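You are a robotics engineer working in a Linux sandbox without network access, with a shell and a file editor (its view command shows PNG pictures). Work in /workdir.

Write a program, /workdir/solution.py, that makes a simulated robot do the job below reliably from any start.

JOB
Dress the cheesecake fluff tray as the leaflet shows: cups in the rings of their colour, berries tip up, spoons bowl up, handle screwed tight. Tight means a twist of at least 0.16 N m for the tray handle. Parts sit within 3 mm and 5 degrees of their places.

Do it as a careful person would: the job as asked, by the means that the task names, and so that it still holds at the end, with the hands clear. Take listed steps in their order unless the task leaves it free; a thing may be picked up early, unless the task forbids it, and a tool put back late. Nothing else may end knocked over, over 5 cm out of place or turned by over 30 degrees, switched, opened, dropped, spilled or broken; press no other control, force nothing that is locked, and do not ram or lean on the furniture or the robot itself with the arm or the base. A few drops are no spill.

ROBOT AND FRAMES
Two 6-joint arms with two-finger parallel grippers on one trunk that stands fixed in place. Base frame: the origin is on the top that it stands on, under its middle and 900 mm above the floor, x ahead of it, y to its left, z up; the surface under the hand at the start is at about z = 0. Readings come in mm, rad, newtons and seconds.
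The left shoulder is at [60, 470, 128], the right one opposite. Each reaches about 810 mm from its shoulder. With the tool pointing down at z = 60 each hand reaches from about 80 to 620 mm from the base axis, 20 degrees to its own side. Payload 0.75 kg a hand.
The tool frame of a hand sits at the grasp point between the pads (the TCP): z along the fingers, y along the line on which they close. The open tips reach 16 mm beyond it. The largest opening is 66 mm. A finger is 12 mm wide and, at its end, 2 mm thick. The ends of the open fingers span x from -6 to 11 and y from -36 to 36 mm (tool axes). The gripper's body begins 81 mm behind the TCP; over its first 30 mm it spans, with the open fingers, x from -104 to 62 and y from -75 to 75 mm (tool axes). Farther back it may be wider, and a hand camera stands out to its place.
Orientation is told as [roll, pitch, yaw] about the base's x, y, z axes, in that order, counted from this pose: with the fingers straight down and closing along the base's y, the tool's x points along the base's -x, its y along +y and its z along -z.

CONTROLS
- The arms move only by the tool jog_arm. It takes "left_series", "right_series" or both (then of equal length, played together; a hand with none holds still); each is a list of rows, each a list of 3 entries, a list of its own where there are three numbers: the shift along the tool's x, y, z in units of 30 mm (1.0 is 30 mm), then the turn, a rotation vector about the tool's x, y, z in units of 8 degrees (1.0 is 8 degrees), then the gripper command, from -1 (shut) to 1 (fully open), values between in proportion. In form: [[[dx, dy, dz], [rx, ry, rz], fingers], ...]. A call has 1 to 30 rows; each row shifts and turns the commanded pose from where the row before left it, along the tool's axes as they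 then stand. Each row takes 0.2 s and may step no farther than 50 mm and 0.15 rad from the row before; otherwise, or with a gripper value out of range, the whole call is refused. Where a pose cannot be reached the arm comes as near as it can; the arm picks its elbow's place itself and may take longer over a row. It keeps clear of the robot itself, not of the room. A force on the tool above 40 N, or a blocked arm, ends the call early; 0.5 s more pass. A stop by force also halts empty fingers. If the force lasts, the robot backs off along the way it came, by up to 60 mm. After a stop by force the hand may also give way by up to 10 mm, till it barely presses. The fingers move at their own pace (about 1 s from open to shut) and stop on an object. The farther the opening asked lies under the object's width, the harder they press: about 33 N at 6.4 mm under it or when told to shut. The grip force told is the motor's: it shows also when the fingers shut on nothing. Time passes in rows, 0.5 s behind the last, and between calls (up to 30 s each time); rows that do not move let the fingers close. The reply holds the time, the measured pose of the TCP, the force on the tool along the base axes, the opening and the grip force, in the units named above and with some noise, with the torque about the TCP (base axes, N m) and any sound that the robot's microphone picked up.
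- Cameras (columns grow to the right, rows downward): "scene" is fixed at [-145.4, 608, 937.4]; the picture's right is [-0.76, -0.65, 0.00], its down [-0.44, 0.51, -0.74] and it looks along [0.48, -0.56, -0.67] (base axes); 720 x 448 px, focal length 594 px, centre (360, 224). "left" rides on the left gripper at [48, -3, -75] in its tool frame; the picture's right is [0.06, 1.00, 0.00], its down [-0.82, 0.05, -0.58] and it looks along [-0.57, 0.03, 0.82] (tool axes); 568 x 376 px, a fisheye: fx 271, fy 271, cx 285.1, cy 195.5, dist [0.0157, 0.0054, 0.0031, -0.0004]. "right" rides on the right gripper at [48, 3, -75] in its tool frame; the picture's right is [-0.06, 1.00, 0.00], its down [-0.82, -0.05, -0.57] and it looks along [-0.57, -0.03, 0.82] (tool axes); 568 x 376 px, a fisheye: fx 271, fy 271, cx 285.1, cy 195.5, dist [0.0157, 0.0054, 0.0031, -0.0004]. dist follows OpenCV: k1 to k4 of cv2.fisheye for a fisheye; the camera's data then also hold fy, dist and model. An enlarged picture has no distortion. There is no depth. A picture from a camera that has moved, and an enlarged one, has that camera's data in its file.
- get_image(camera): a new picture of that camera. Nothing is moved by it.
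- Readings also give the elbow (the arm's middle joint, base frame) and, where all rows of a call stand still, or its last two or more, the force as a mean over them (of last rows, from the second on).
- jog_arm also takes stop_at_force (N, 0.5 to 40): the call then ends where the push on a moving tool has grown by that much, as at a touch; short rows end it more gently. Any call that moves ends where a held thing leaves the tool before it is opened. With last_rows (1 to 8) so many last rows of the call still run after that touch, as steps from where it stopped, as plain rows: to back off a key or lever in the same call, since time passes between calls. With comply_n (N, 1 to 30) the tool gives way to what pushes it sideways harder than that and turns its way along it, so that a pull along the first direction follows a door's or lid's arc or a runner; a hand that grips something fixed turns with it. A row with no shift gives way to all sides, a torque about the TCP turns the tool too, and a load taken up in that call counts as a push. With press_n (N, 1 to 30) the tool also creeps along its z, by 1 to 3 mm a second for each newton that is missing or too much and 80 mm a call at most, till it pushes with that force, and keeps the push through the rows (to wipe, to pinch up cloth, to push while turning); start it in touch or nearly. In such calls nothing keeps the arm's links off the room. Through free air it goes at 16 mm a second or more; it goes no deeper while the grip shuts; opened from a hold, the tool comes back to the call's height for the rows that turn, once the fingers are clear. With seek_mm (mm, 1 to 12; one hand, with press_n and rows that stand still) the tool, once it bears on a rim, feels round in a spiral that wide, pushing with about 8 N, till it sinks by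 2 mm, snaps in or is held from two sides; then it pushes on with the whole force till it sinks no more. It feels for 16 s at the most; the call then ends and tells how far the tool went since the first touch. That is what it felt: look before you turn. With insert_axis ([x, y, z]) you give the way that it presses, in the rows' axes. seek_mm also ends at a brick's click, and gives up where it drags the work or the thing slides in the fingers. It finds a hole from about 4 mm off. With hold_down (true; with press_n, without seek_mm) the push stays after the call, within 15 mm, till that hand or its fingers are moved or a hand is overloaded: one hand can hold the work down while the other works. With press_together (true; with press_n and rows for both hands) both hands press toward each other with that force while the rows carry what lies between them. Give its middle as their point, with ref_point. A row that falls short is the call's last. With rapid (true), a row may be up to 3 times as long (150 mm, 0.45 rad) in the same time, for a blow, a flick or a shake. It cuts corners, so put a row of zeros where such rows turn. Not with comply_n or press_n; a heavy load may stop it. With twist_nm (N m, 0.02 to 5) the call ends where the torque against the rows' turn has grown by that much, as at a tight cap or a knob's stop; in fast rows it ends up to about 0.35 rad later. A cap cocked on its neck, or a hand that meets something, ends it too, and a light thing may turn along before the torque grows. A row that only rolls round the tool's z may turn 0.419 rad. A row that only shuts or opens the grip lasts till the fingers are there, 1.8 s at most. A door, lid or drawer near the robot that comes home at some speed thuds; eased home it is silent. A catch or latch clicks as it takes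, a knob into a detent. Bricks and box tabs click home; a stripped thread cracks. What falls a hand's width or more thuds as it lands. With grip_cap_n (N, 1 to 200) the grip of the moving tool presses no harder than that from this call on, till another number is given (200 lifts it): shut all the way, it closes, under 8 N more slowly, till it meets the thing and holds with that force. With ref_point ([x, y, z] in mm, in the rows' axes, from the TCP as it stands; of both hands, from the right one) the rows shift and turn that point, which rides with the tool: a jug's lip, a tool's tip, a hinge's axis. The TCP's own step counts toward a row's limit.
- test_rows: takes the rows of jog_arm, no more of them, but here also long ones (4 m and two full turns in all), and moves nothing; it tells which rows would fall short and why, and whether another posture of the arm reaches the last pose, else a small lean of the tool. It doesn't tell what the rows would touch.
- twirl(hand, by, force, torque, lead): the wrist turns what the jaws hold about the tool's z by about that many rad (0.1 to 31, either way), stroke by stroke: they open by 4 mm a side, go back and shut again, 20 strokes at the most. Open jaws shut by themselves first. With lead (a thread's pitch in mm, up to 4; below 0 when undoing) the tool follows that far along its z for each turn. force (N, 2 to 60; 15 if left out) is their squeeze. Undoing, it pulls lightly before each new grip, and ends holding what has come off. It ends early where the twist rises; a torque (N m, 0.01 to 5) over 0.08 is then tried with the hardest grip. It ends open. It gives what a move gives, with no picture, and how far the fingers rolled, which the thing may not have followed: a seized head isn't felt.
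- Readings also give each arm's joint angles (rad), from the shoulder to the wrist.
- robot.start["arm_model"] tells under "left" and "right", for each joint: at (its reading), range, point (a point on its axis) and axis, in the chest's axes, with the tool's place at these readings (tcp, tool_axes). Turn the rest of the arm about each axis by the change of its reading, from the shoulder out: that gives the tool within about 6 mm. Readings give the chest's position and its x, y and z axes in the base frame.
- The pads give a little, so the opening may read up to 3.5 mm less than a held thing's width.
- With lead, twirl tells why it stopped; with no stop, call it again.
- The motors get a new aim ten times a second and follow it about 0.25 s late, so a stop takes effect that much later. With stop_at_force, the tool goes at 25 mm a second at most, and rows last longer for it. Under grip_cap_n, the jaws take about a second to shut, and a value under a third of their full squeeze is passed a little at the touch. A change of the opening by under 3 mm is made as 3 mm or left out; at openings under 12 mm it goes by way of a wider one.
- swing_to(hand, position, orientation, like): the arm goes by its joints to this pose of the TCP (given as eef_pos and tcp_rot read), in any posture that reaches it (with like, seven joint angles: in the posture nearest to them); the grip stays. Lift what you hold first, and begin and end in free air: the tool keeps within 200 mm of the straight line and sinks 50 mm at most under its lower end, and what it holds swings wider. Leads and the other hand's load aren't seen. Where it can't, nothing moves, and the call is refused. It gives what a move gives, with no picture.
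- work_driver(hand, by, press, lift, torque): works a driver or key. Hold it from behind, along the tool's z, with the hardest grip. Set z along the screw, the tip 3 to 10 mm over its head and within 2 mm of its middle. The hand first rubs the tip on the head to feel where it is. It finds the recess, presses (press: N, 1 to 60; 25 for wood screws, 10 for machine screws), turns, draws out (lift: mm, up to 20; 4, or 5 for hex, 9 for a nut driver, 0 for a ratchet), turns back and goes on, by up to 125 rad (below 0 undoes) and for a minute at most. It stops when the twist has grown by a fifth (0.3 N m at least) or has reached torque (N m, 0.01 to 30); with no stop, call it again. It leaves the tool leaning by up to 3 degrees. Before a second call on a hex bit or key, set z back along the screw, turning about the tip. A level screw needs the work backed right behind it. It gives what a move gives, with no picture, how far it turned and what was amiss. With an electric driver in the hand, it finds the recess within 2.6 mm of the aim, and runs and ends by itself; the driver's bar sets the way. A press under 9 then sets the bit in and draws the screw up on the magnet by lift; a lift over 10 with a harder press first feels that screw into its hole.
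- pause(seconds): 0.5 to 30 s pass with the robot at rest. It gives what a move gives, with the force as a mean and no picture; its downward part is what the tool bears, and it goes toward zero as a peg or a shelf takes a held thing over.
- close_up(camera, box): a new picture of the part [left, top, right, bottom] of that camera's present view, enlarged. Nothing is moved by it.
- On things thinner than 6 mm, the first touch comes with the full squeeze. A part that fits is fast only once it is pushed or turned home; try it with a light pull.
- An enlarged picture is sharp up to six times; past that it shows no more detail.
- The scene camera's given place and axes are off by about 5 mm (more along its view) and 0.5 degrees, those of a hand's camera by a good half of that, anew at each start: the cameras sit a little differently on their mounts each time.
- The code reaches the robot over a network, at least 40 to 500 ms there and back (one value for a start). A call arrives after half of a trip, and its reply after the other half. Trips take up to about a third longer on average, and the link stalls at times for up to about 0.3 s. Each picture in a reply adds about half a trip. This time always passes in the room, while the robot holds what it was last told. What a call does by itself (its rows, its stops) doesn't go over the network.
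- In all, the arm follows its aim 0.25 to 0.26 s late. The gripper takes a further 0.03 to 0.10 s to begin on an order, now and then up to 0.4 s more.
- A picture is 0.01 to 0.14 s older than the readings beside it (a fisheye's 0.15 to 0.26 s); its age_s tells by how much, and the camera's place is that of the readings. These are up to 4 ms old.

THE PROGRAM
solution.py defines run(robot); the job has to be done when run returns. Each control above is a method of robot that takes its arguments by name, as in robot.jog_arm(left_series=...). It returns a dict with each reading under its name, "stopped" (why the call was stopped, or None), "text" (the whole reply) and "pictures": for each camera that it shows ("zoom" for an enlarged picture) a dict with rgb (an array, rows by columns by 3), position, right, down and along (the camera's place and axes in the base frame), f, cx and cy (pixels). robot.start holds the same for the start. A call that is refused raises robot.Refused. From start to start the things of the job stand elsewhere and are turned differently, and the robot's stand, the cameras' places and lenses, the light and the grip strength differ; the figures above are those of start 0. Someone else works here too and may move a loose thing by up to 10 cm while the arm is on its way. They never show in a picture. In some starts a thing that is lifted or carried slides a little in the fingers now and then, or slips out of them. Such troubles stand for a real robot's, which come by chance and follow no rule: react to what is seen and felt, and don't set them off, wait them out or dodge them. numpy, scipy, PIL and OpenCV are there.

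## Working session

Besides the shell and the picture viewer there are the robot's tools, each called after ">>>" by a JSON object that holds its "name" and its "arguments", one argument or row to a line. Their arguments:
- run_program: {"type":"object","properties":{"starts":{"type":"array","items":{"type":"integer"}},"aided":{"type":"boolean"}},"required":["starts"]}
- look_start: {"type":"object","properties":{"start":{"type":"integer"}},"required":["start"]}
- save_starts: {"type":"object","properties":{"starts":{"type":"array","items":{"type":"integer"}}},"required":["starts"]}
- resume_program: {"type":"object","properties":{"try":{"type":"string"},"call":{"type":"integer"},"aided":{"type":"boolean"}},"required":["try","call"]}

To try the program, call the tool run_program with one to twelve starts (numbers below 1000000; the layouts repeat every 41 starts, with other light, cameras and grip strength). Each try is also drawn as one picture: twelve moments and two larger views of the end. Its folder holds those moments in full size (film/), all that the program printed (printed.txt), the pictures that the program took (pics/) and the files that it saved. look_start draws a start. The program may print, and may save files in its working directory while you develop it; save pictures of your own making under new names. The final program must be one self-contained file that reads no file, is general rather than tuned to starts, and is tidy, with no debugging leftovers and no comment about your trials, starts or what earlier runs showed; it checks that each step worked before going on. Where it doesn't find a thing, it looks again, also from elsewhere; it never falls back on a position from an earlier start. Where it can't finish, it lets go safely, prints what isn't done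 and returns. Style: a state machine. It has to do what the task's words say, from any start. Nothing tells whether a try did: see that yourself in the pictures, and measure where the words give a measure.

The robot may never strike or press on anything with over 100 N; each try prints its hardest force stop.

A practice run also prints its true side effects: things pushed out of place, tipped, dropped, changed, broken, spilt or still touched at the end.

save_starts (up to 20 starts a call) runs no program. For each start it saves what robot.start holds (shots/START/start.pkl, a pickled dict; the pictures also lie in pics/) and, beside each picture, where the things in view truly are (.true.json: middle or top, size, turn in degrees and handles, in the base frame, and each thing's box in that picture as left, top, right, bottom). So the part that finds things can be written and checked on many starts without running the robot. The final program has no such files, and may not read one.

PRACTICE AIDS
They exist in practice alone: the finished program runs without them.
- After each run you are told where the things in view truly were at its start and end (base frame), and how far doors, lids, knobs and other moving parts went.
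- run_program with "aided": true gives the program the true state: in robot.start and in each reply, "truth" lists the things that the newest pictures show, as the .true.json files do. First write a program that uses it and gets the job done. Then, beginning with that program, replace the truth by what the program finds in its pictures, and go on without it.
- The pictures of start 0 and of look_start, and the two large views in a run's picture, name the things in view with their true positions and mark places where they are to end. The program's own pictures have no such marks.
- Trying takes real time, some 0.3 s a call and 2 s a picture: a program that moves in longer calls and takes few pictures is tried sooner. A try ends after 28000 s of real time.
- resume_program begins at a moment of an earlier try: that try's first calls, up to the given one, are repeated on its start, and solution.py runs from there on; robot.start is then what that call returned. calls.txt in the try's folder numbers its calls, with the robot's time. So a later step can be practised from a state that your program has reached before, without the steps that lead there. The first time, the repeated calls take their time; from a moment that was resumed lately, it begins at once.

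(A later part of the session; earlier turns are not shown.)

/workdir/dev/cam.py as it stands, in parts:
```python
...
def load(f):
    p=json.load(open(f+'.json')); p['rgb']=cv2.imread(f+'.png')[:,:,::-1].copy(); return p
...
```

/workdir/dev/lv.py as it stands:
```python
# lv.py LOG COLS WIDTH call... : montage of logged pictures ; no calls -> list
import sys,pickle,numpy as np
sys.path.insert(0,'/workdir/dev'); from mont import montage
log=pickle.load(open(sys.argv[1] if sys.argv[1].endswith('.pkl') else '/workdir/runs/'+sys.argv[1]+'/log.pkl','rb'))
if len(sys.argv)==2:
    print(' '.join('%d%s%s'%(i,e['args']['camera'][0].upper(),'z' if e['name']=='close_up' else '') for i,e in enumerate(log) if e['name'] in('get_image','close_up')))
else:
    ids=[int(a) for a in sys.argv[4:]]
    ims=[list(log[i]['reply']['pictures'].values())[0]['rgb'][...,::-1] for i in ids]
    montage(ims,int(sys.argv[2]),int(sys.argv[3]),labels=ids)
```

View /tmp/v.png

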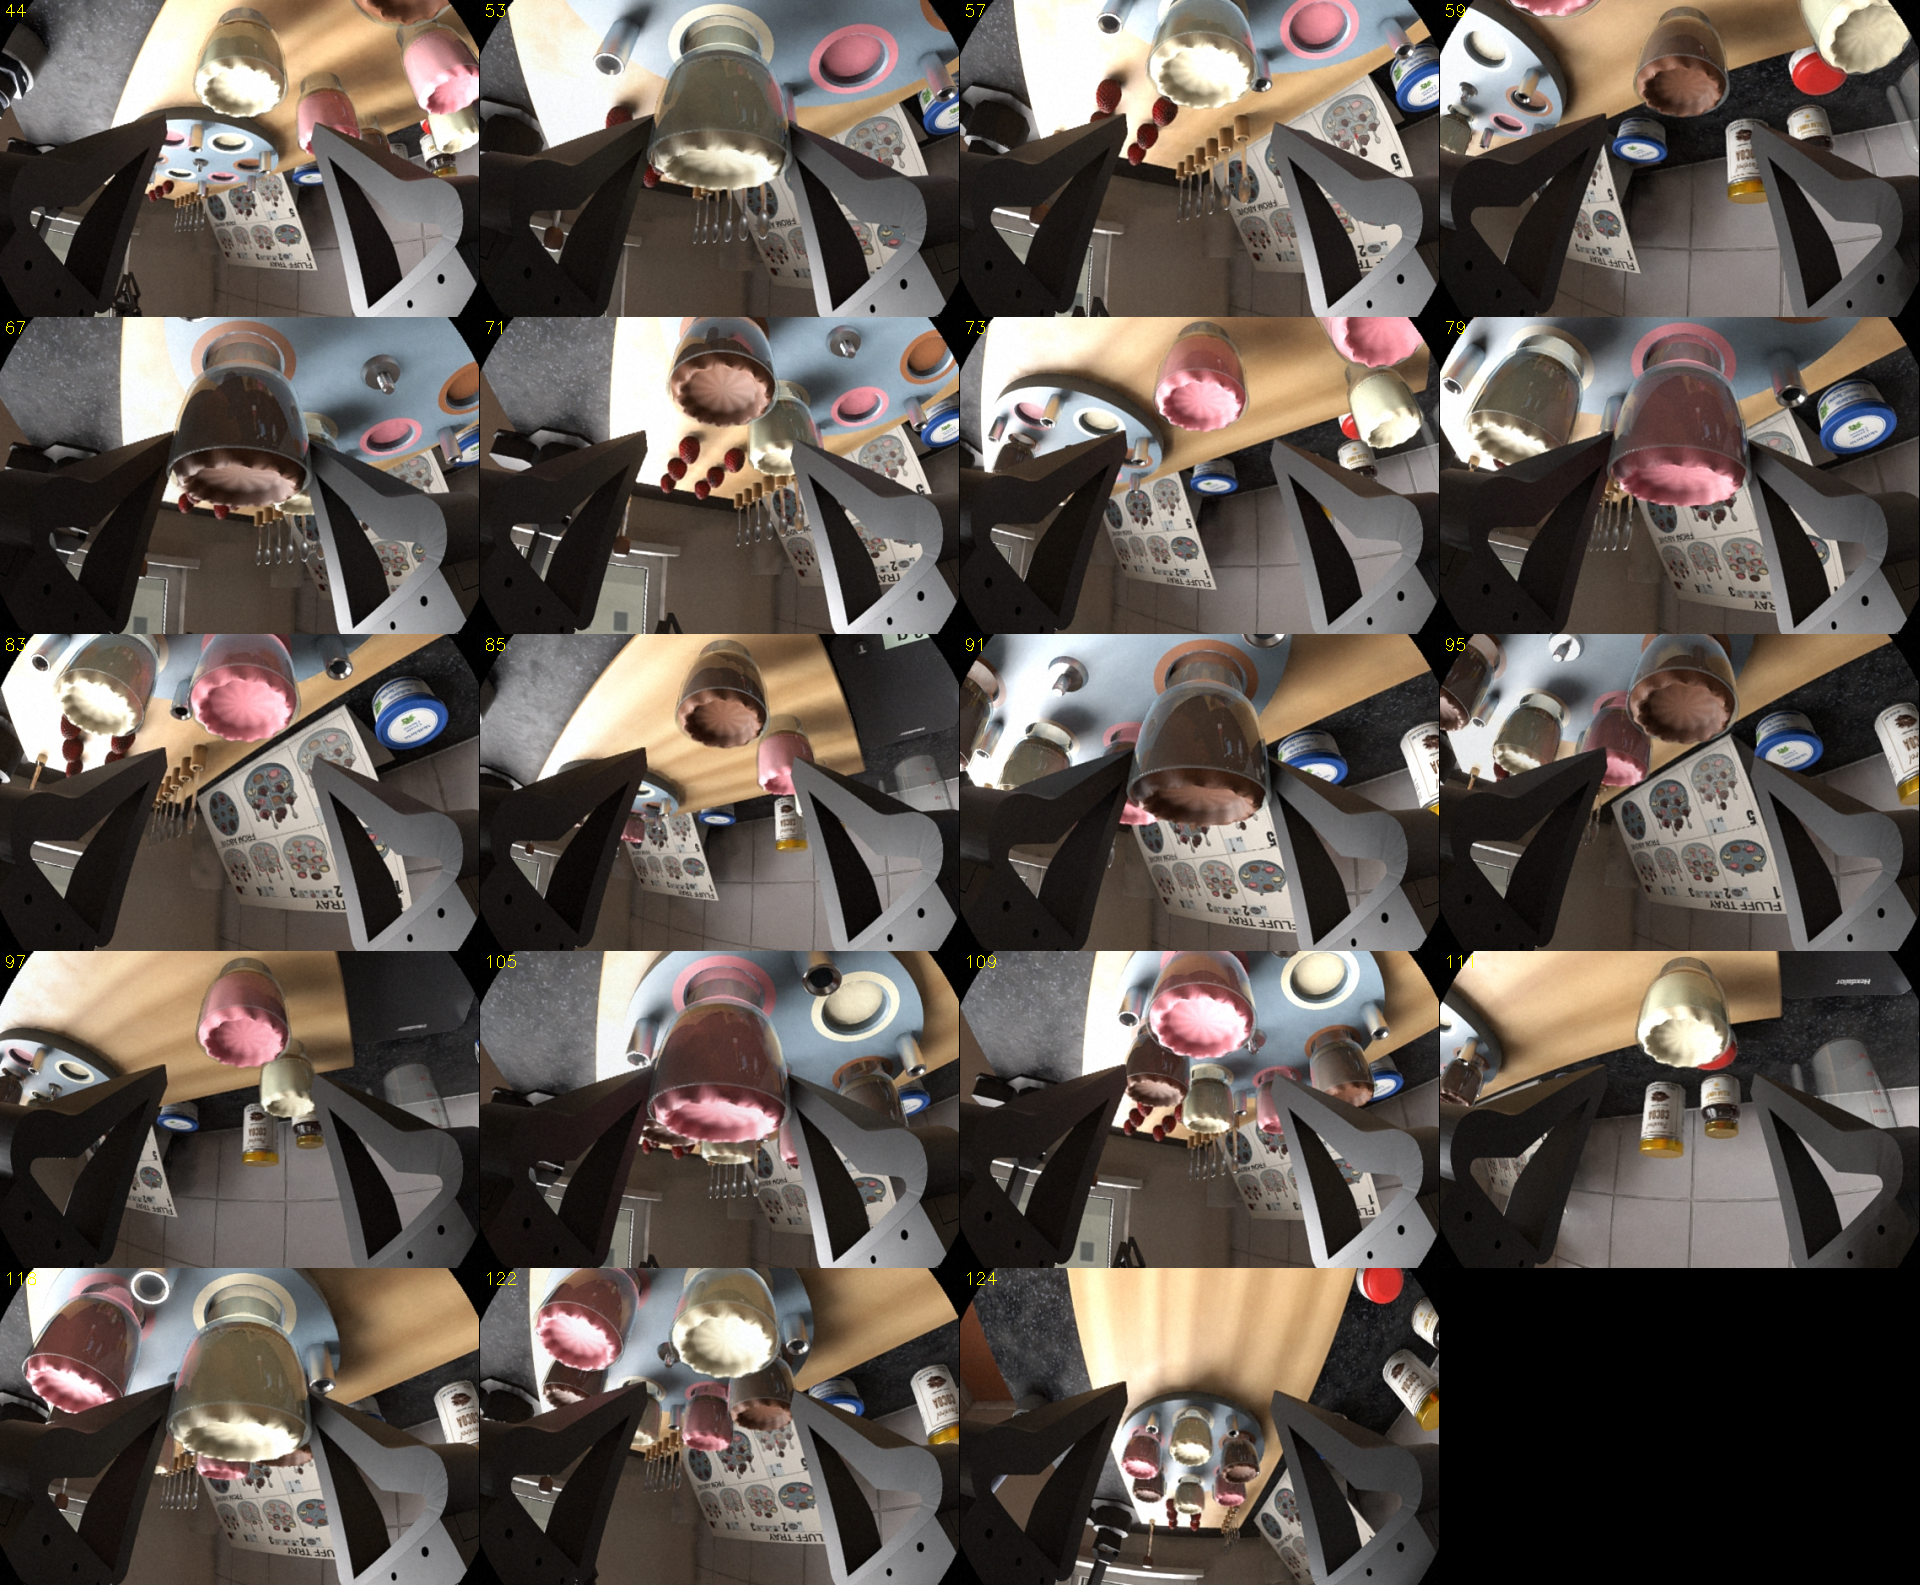

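```bash
cd /workdir && python3 dev/lv.py 018_start0 4 480 127 128 131 133 134 136 140 141 142 144 146 148 219 220 227 234 235 236 238 242
```

```text
(no output)
```

View /tmp/v.png

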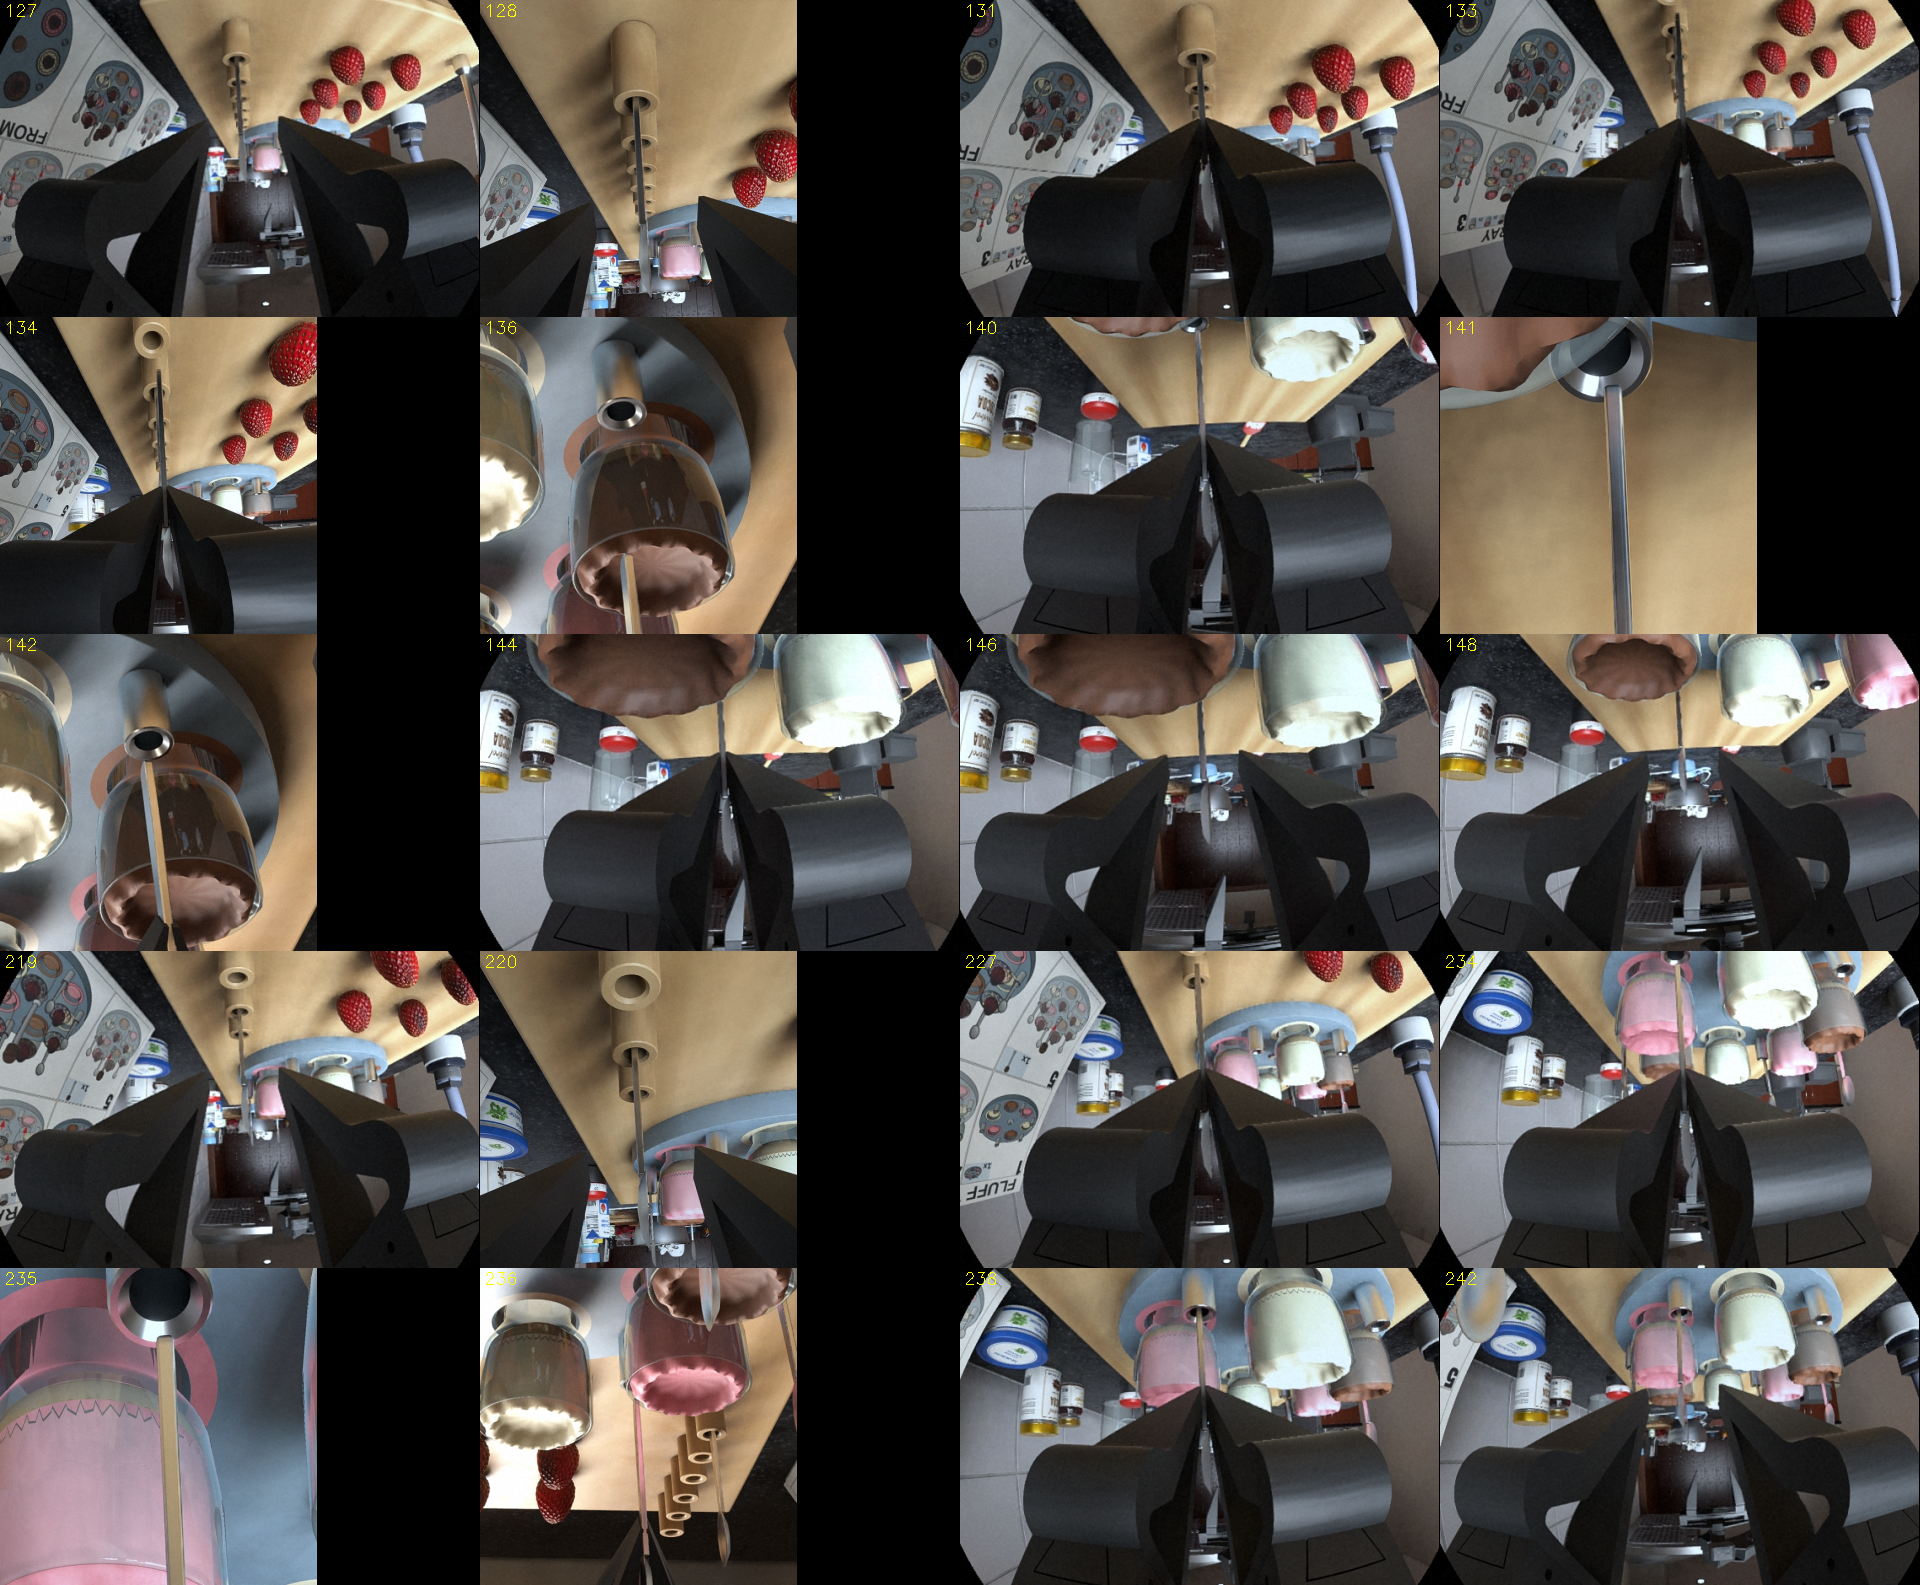

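```bash
cd /workdir && python3 dev/lv.py 018_start0 4 480 269 270 273 275 277 278 280 287 375 376 383 385 388 395 397 398 402 404 405 414 415 416 429 437
```

```text
(no output)
```

View /tmp/v.png

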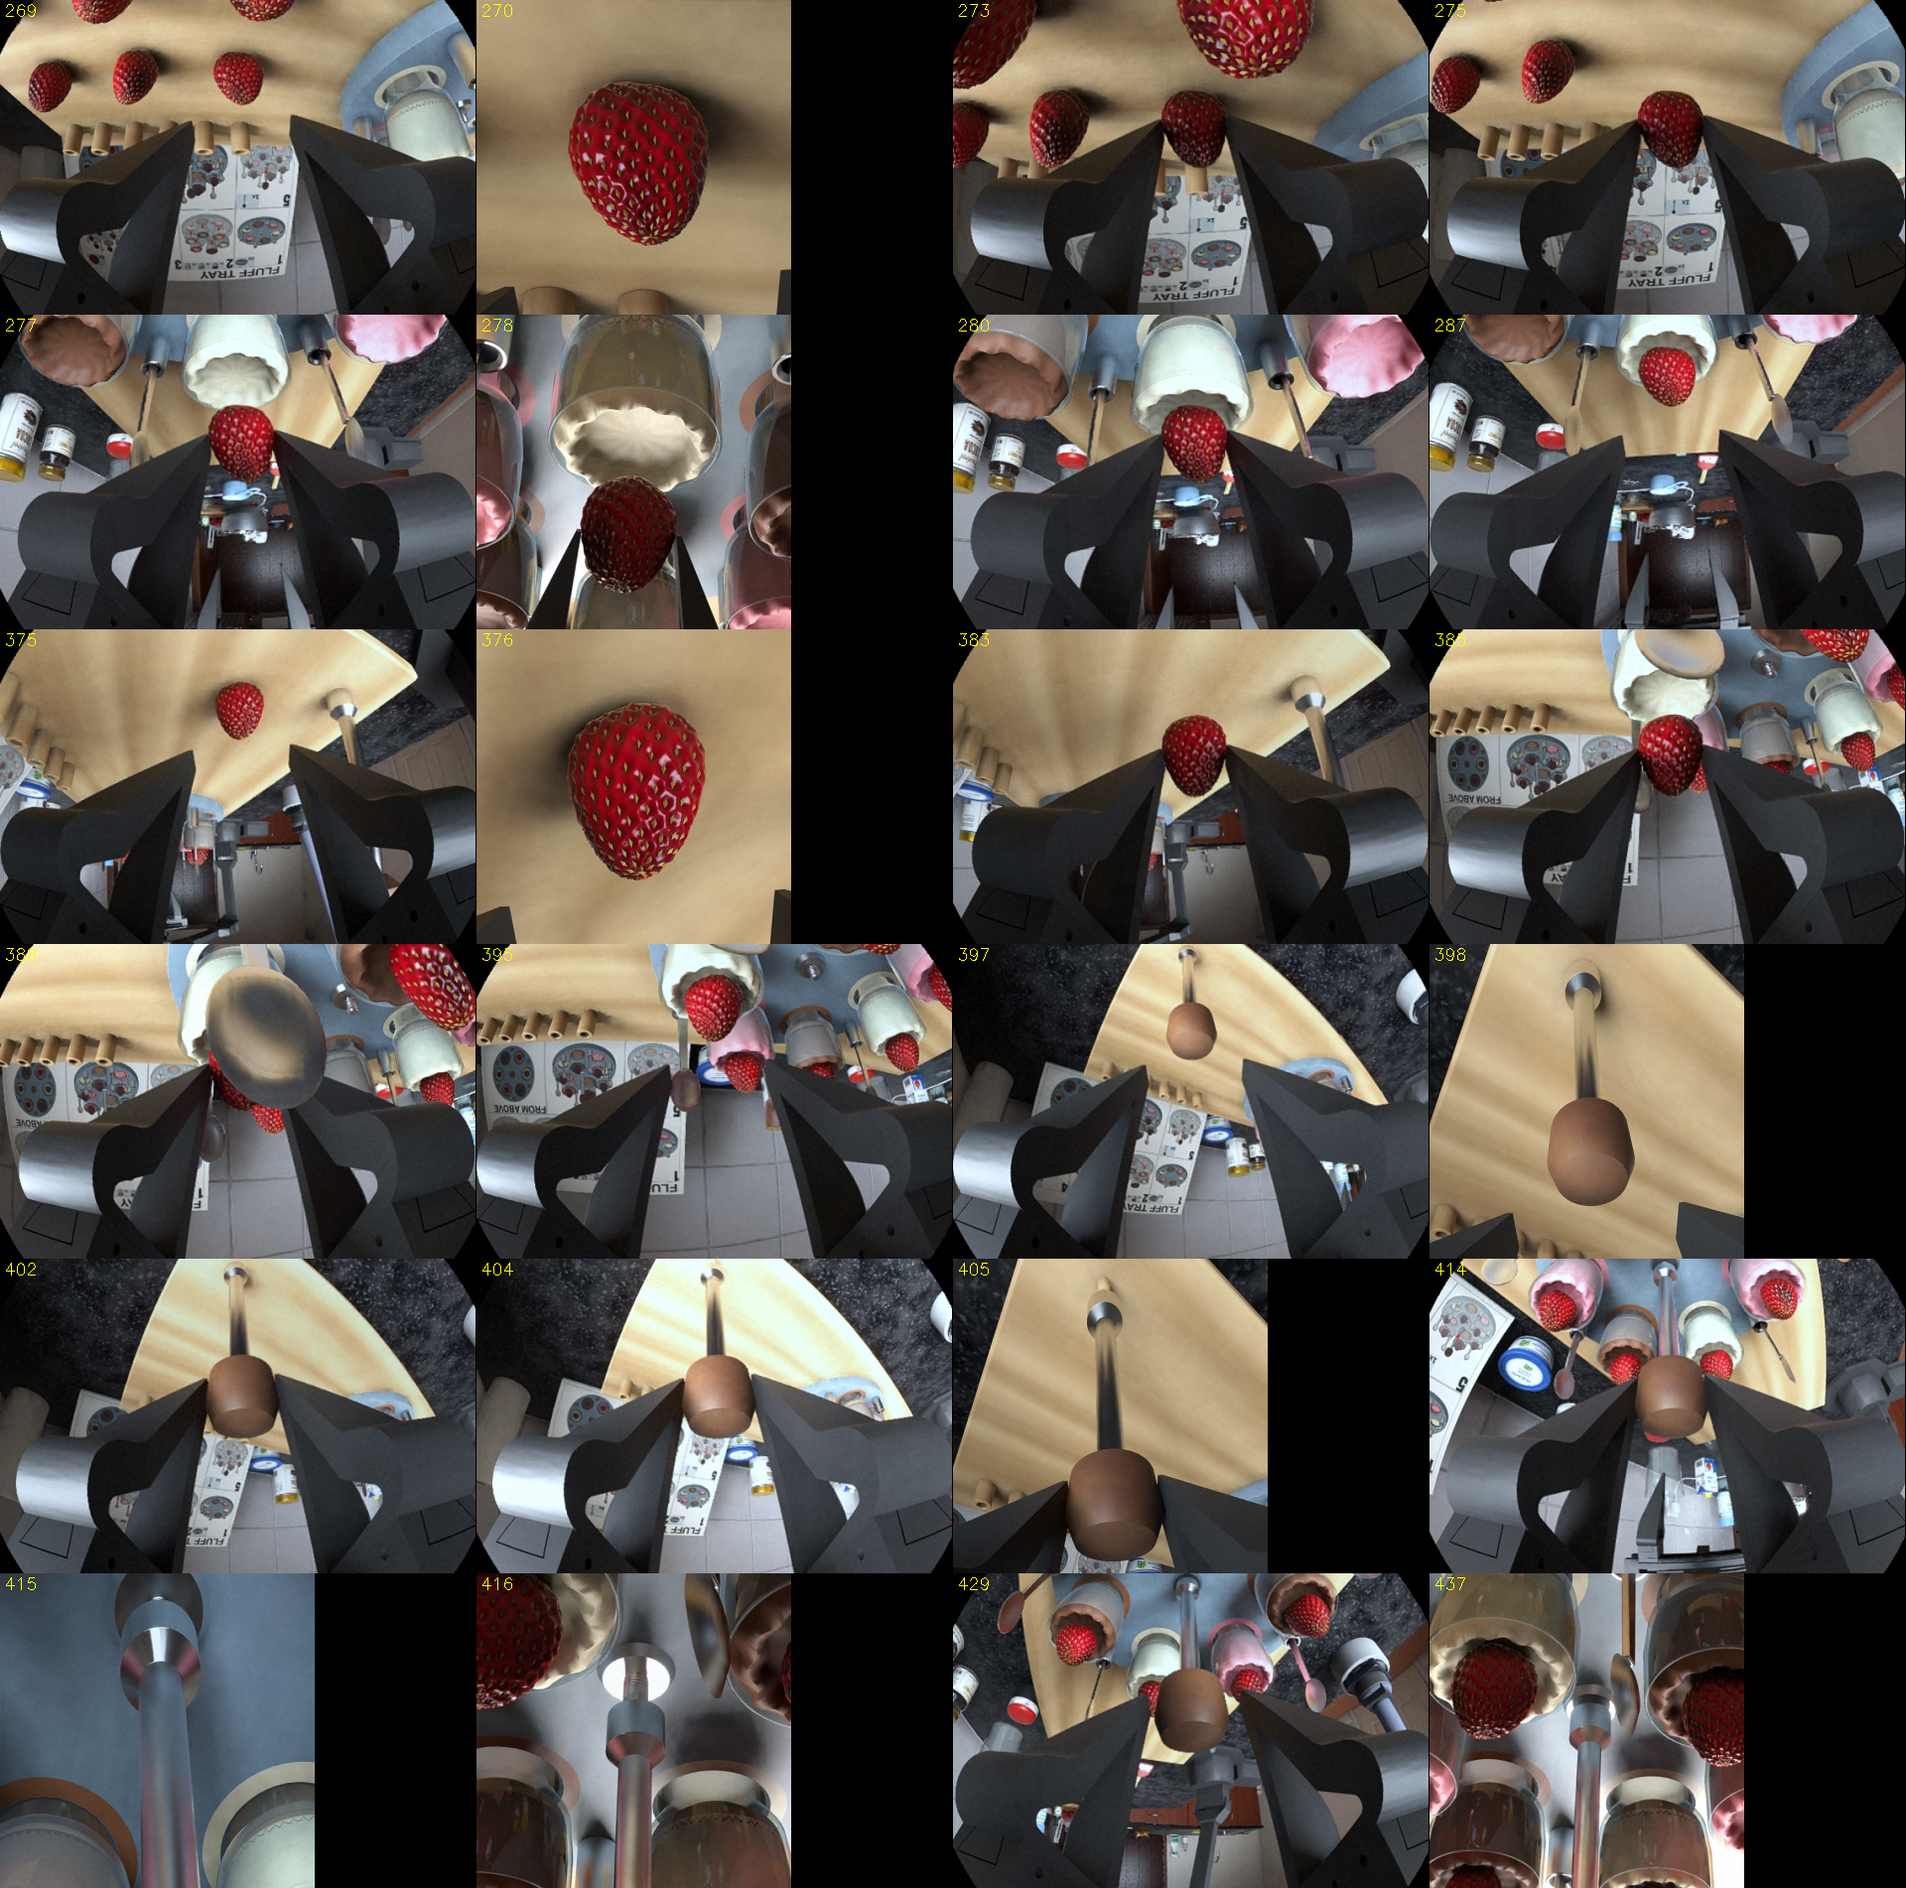

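```bash
cd /workdir && df -h /workdir /tmp | cat; rm -f runs/01[3-7]_start0/log.pkl runs/011_start0/log.pkl runs/012_start0/log.pkl; python3 - <<'E'
import pickle
log=pickle.load(open('runs/018_start0/log.pkl','rb'))
for i in (128,141,270,398):
    p=log[i]['reply']['pictures']['zoom']; print(log[i]['args'],p['rgb'].shape,p['f'],p['cx'],p['cy'],[k for k in p])
print(log[130]['reply']['text'][:1500]); print(log[130]['reply'].keys())
print(log[-1]['reply']['time'])
E
cat runs/018_start0/printed.txt | head -90
```

```text
Filesystem      Size  Used Avail Use% Mounted on
/dev/vda        252G  3.0G   79G   4% /
/dev/vda        252G  3.0G   79G   4% /
{'camera': 'right', 'box': [179, 20, 388, 230]} (568, 568, 3) 601.1 288.7 482.2 ['position', 'right', 'down', 'along', 'f', 'cx', 'cy', 'age_s', 'rgb']
{'camera': 'right', 'box': [231, 0, 323, 91]} (568, 568, 3) 1193.3 328.3 1051.2 ['position', 'right', 'down', 'along', 'f', 'cx', 'cy', 'age_s', 'rgb']
{'camera': 'right', 'box': [223, 36, 343, 156]} (568, 568, 3) 1075.4 293.8 725.7 ['position', 'right', 'down', 'along', 'f', 'cx', 'cy', 'age_s', 'rgb']
{'camera': 'right', 'box': [195, 0, 371, 176]} (568, 568, 3) 680.7 291.0 617.0 ['position', 'right', 'down', 'along', 'f', 'cx', 'cy', 'age_s', 'rgb']
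time: 216.3
left_eef_pos: [331.1, 234.6, 246.5]
left_tcp_rot: [0.033, -0.133, -1.653]
left_contact_force: [0.9, -0.4, -2.0]
left_mean force: [1.07, -0.7, -1.8]
left_wrist_torque: [-0.08, -0.04, 0.0]
left_width: 65.6
left_grip_force: 0.1
left_joint angles: [0.663, -0.068, 0.0, 1.595, 0.093, 1.513, -0.988]
left_elbow: [90.9, 446.1, 431.0]
right_eef_pos: [433.5, -373.5, 135.6]
right_tcp_rot: [-0.004, -0.857, 1.551]
right_contact_force: [1.0, -1.5, 3.1]
right_mean force: [1.88, -1.3, 3.39]
right_wrist_torque: [-0.06, 0.08, 0.12]
right_width: 1.3
right_grip_force: 32.8
right_joint angles: [-0.147, 0.178, 0.0, 1.902, 0.883, 1.328, -2.044]
right_elbow: [171.0, -486.0, 413.0]
right joints allow a turn about the tool's z of: [5.061, -0.873]
chest position: [-0.0, -0.1, 128.0]
chest axes: [[1.0, 0.0, 0.0], [0.0, 1.0, 0.0], [0.0, 0.0, 1.0]]
dict_keys(['stopped', 'text', 'time', 'left_eef_pos', 'left_tcp_rot', 'left_contact_force', 'left_mean force', 'left_wrist_torque', 'left_width', 'left_grip_force', 'left_joint angles', 'left_elbow', 'right_eef_pos', 'right_tcp_rot', 'right_contact_force', 'right_mean force', 'right_wrist_torque', 'right_width', 'right_grip_force', 'right_joint angles', 'right_elbow', "right joints allow a turn about the tool's z of", 'chest position', 'chest axes', 'truth', 'pictures'])
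1058.8
free 52 roll 0.034 vert 0.02
free 49 roll 0.028 vert 0.10
free 46 roll 0.002 vert 0.08
free 43 roll 0.009 vert 0.09
free 40 roll 0.037 vert 0.11
free 37 roll 0.019 vert 0.09
free 34 roll 0.027 vert 0.06
free 31 roll 0.024 vert 0.08
grip 9.8 roll -0.044 vert -0.02
12 28 roll 0.088 vert 0.09 [ 0.29 -0.5  -0.79] [5.3, 7.1, -0.5] 10.3
12 25 roll 0.107 vert 0.18 [ 0.32 -0.93 -0.78] [7.5, 9.8, 3.6] 9.5
12 22 roll 0.067 vert 0.14 [ 0.19 -1.1  -0.87] [7.6, 8.5, 3.5] 10.5
12 19 roll 0.027 vert 0.06 [ 0.07 -0.62 -1.06] [7.5, 9.3, 2.9] 10.0
12 16 roll 0.032 vert 0.07 [ 0.05 -0.85 -1.23] [7.1, 8.7, 2.7] 9.7
12 13 roll 0.122 vert 0.18 [ 0.09 -0.52 -1.3 ] [7.3, 11.3, 4.4] 9.8
12 10 roll 0.166 vert 0.21 [ 0.16 -0.82 -1.36] [7.1, 9.5, 3.5] 10.0
12 7 roll 0.114 vert 0.14 [-0.04 -1.21 -1.3 ] [-2.1, -5.1, -4.4] 10.2
12 4 roll 0.046 vert 0.09 [ 0.16 -0.71 -0.93] [2.7, 1.3, -1.8] 10.4
12 1 roll 0.059 vert 0.11 [ 0.2  -0.11 -0.75] [4.1, 5.4, 0.1] 10.5
grip 18.6 roll 0.066 vert 0.05
20 -2 roll 0.146 vert 0.19 [ 0.17 -0.2  -0.66] [3.4, 4.7, -2.8] 18.9
20 -5 roll 0.126 vert 0.15 [ 0.06 -0.5  -0.47] [-1.1, -3.0, -7.2] 18.4
20 -8 roll 0.118 vert 0.17 [-0.02 -0.73 -0.62] [-3.6, -9.1, 0.2] 18.6
20 -11 roll 0.161 vert 0.21 [ 0.07 -0.45 -0.62] [3.5, 3.1, 2.2] 18.0
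20 -14 roll 0.196 vert 0.28 [ 0.03 -0.49 -0.69] [-2.3, -6.7, 0.1] 18.2
20 -17 roll 0.241 vert 0.24 [ 0.17 -0.36 -0.53] [-0.8, -3.2, 0.6] 18.1
20 -20 roll 0.228 vert 0.31 [ 0.17 -0.27 -0.58] [-3.9, -10.0, -0.1] 18.1
20 -23 roll 0.234 vert 0.30 [ 0.18 -0.25 -0.63] [-2.7, -9.4, -0.2] 18.4
20 -26 roll 0.251 vert 0.30 [ 0.08 -0.27 -0.66] [-3.2, -8.6, -0.1] 18.9
20 -29 roll 0.224 vert 0.28 [ 0.1  -0.32 -0.87] [-4.3, -9.9, 0.9] 18.8
grip 32.2 roll 0.158 vert 0.33
200 -32 roll 0.211 vert 0.40 [ 0.01 -0.22 -0.85] [-2.6, -10.8, -0.4] 32.5
200 -35 roll 0.314 vert 0.36 [ 0.06 -0.32 -0.87] [-3.6, -10.9, 0.3] 32.3
200 -38 roll 0.282 vert 0.36 [ 0.09 -0.33 -0.87] [-3.9, -10.1, 0.3] 31.9
200 -41 roll 0.287 vert 0.38 [ 0.35 -0.16 -0.96] [-3.5, -10.7, 0.5] 32.1
200 -44 roll 0.240 vert 0.35 [ 0.64 -0.05 -1.05] [-1.3, -8.8, 0.1] 31.2
200 -47 roll 0.218 vert 0.28 [ 0.71 -0.03 -1.14] [-2.7, -10.2, 1.2] 31.5
200 -50 roll 0.257 vert 0.41 [ 0.56  0.05 -1.18] [-2.7, -11.7, 0.0] 31.3
200 -53 roll 0.366 vert 0.51 [ 0.7 -0.  -1.3] [-2.2, -10.1, -0.2] 31.6
200 -56 roll 0.402 vert 0.53 [ 0.08 -0.06 -1.15] [-3.0, -12.6, 1.2] 31.7
200 -59 roll 0.390 vert 0.49 [-0.78 -0.04 -1.23] [-3.6, -11.0, 0.6] 32.1
time: 1033.2
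left_eef_pos: [429.2, 221.0, 293.7]
left_tcp_rot: [-0.029, -0.089, -2.055]
left_contact_force: [0.4, 0.3, -0.4]
left_wrist_torque: [0.03, -0.02, 0.0]
left_width: 65.6
left_grip_force: 0.2
left_joint angles: [0.553, 0.396, 0.0, 0.796, 0.098, 1.97, -1.466]
left_elbow: [204.8, 380.0, 382.1]
right_eef_pos: [316.9, -5.0, 231.1]
right_tcp_rot: [0.026, -0.443, 0.028]
right_contact_force: [-3.6, -11.0, 0.6]
right_wrist_torque: [0.12, 0.03, 0.49]
right_width: 28.5
right_grip_force: 32.1
right_joint angles: [1.211, 0.483, 0.0, 0.935, -0.398, 1.525, 1.155]
right_elbow: [127.0, -289.9, 365.9]
right joints allow a turn about the tool's z of: [1.745, -4.189]
chest position: [-0.0, -0.1, 128.0]
chest axes: [[1.0, 0.0, 0.0], [0.0, 1.0, 0.0], [0.0, 0.0, 1.0]]
undo -56 roll -0.216 vert -0.38
undo -53 roll -0.275 vert -0.33
undo -50 roll -0.151 vert -0.20
undo -47 roll -0.287 vert -0.31
undo -44 roll -0.226 vert -0.35
undo -41 roll -0.250 vert -0.35
undo -38 roll -0.295 vert -0.38
undo -35 roll -0.286 vert -0.29
undo -32 roll -0.300 vert -0.35
undo -29 roll -0.255 vert -0.27
undo -26 roll -0.272 vert -0.26
undo -23 roll -0.075 vert -0.03
undo -20 roll -0.098 vert -0.14
undo -17 roll -0.025 vert -0.09
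undo -14 roll -0.060 vert -0.11
undo -11 roll 0.013 vert -0.07
undo -8 roll 0.003 vert -0.05
undo -5 roll -0.078 vert -0.07
undo -2 roll -0.067 vert -0.07
undo 1 roll -0.088 vert -0.07
```

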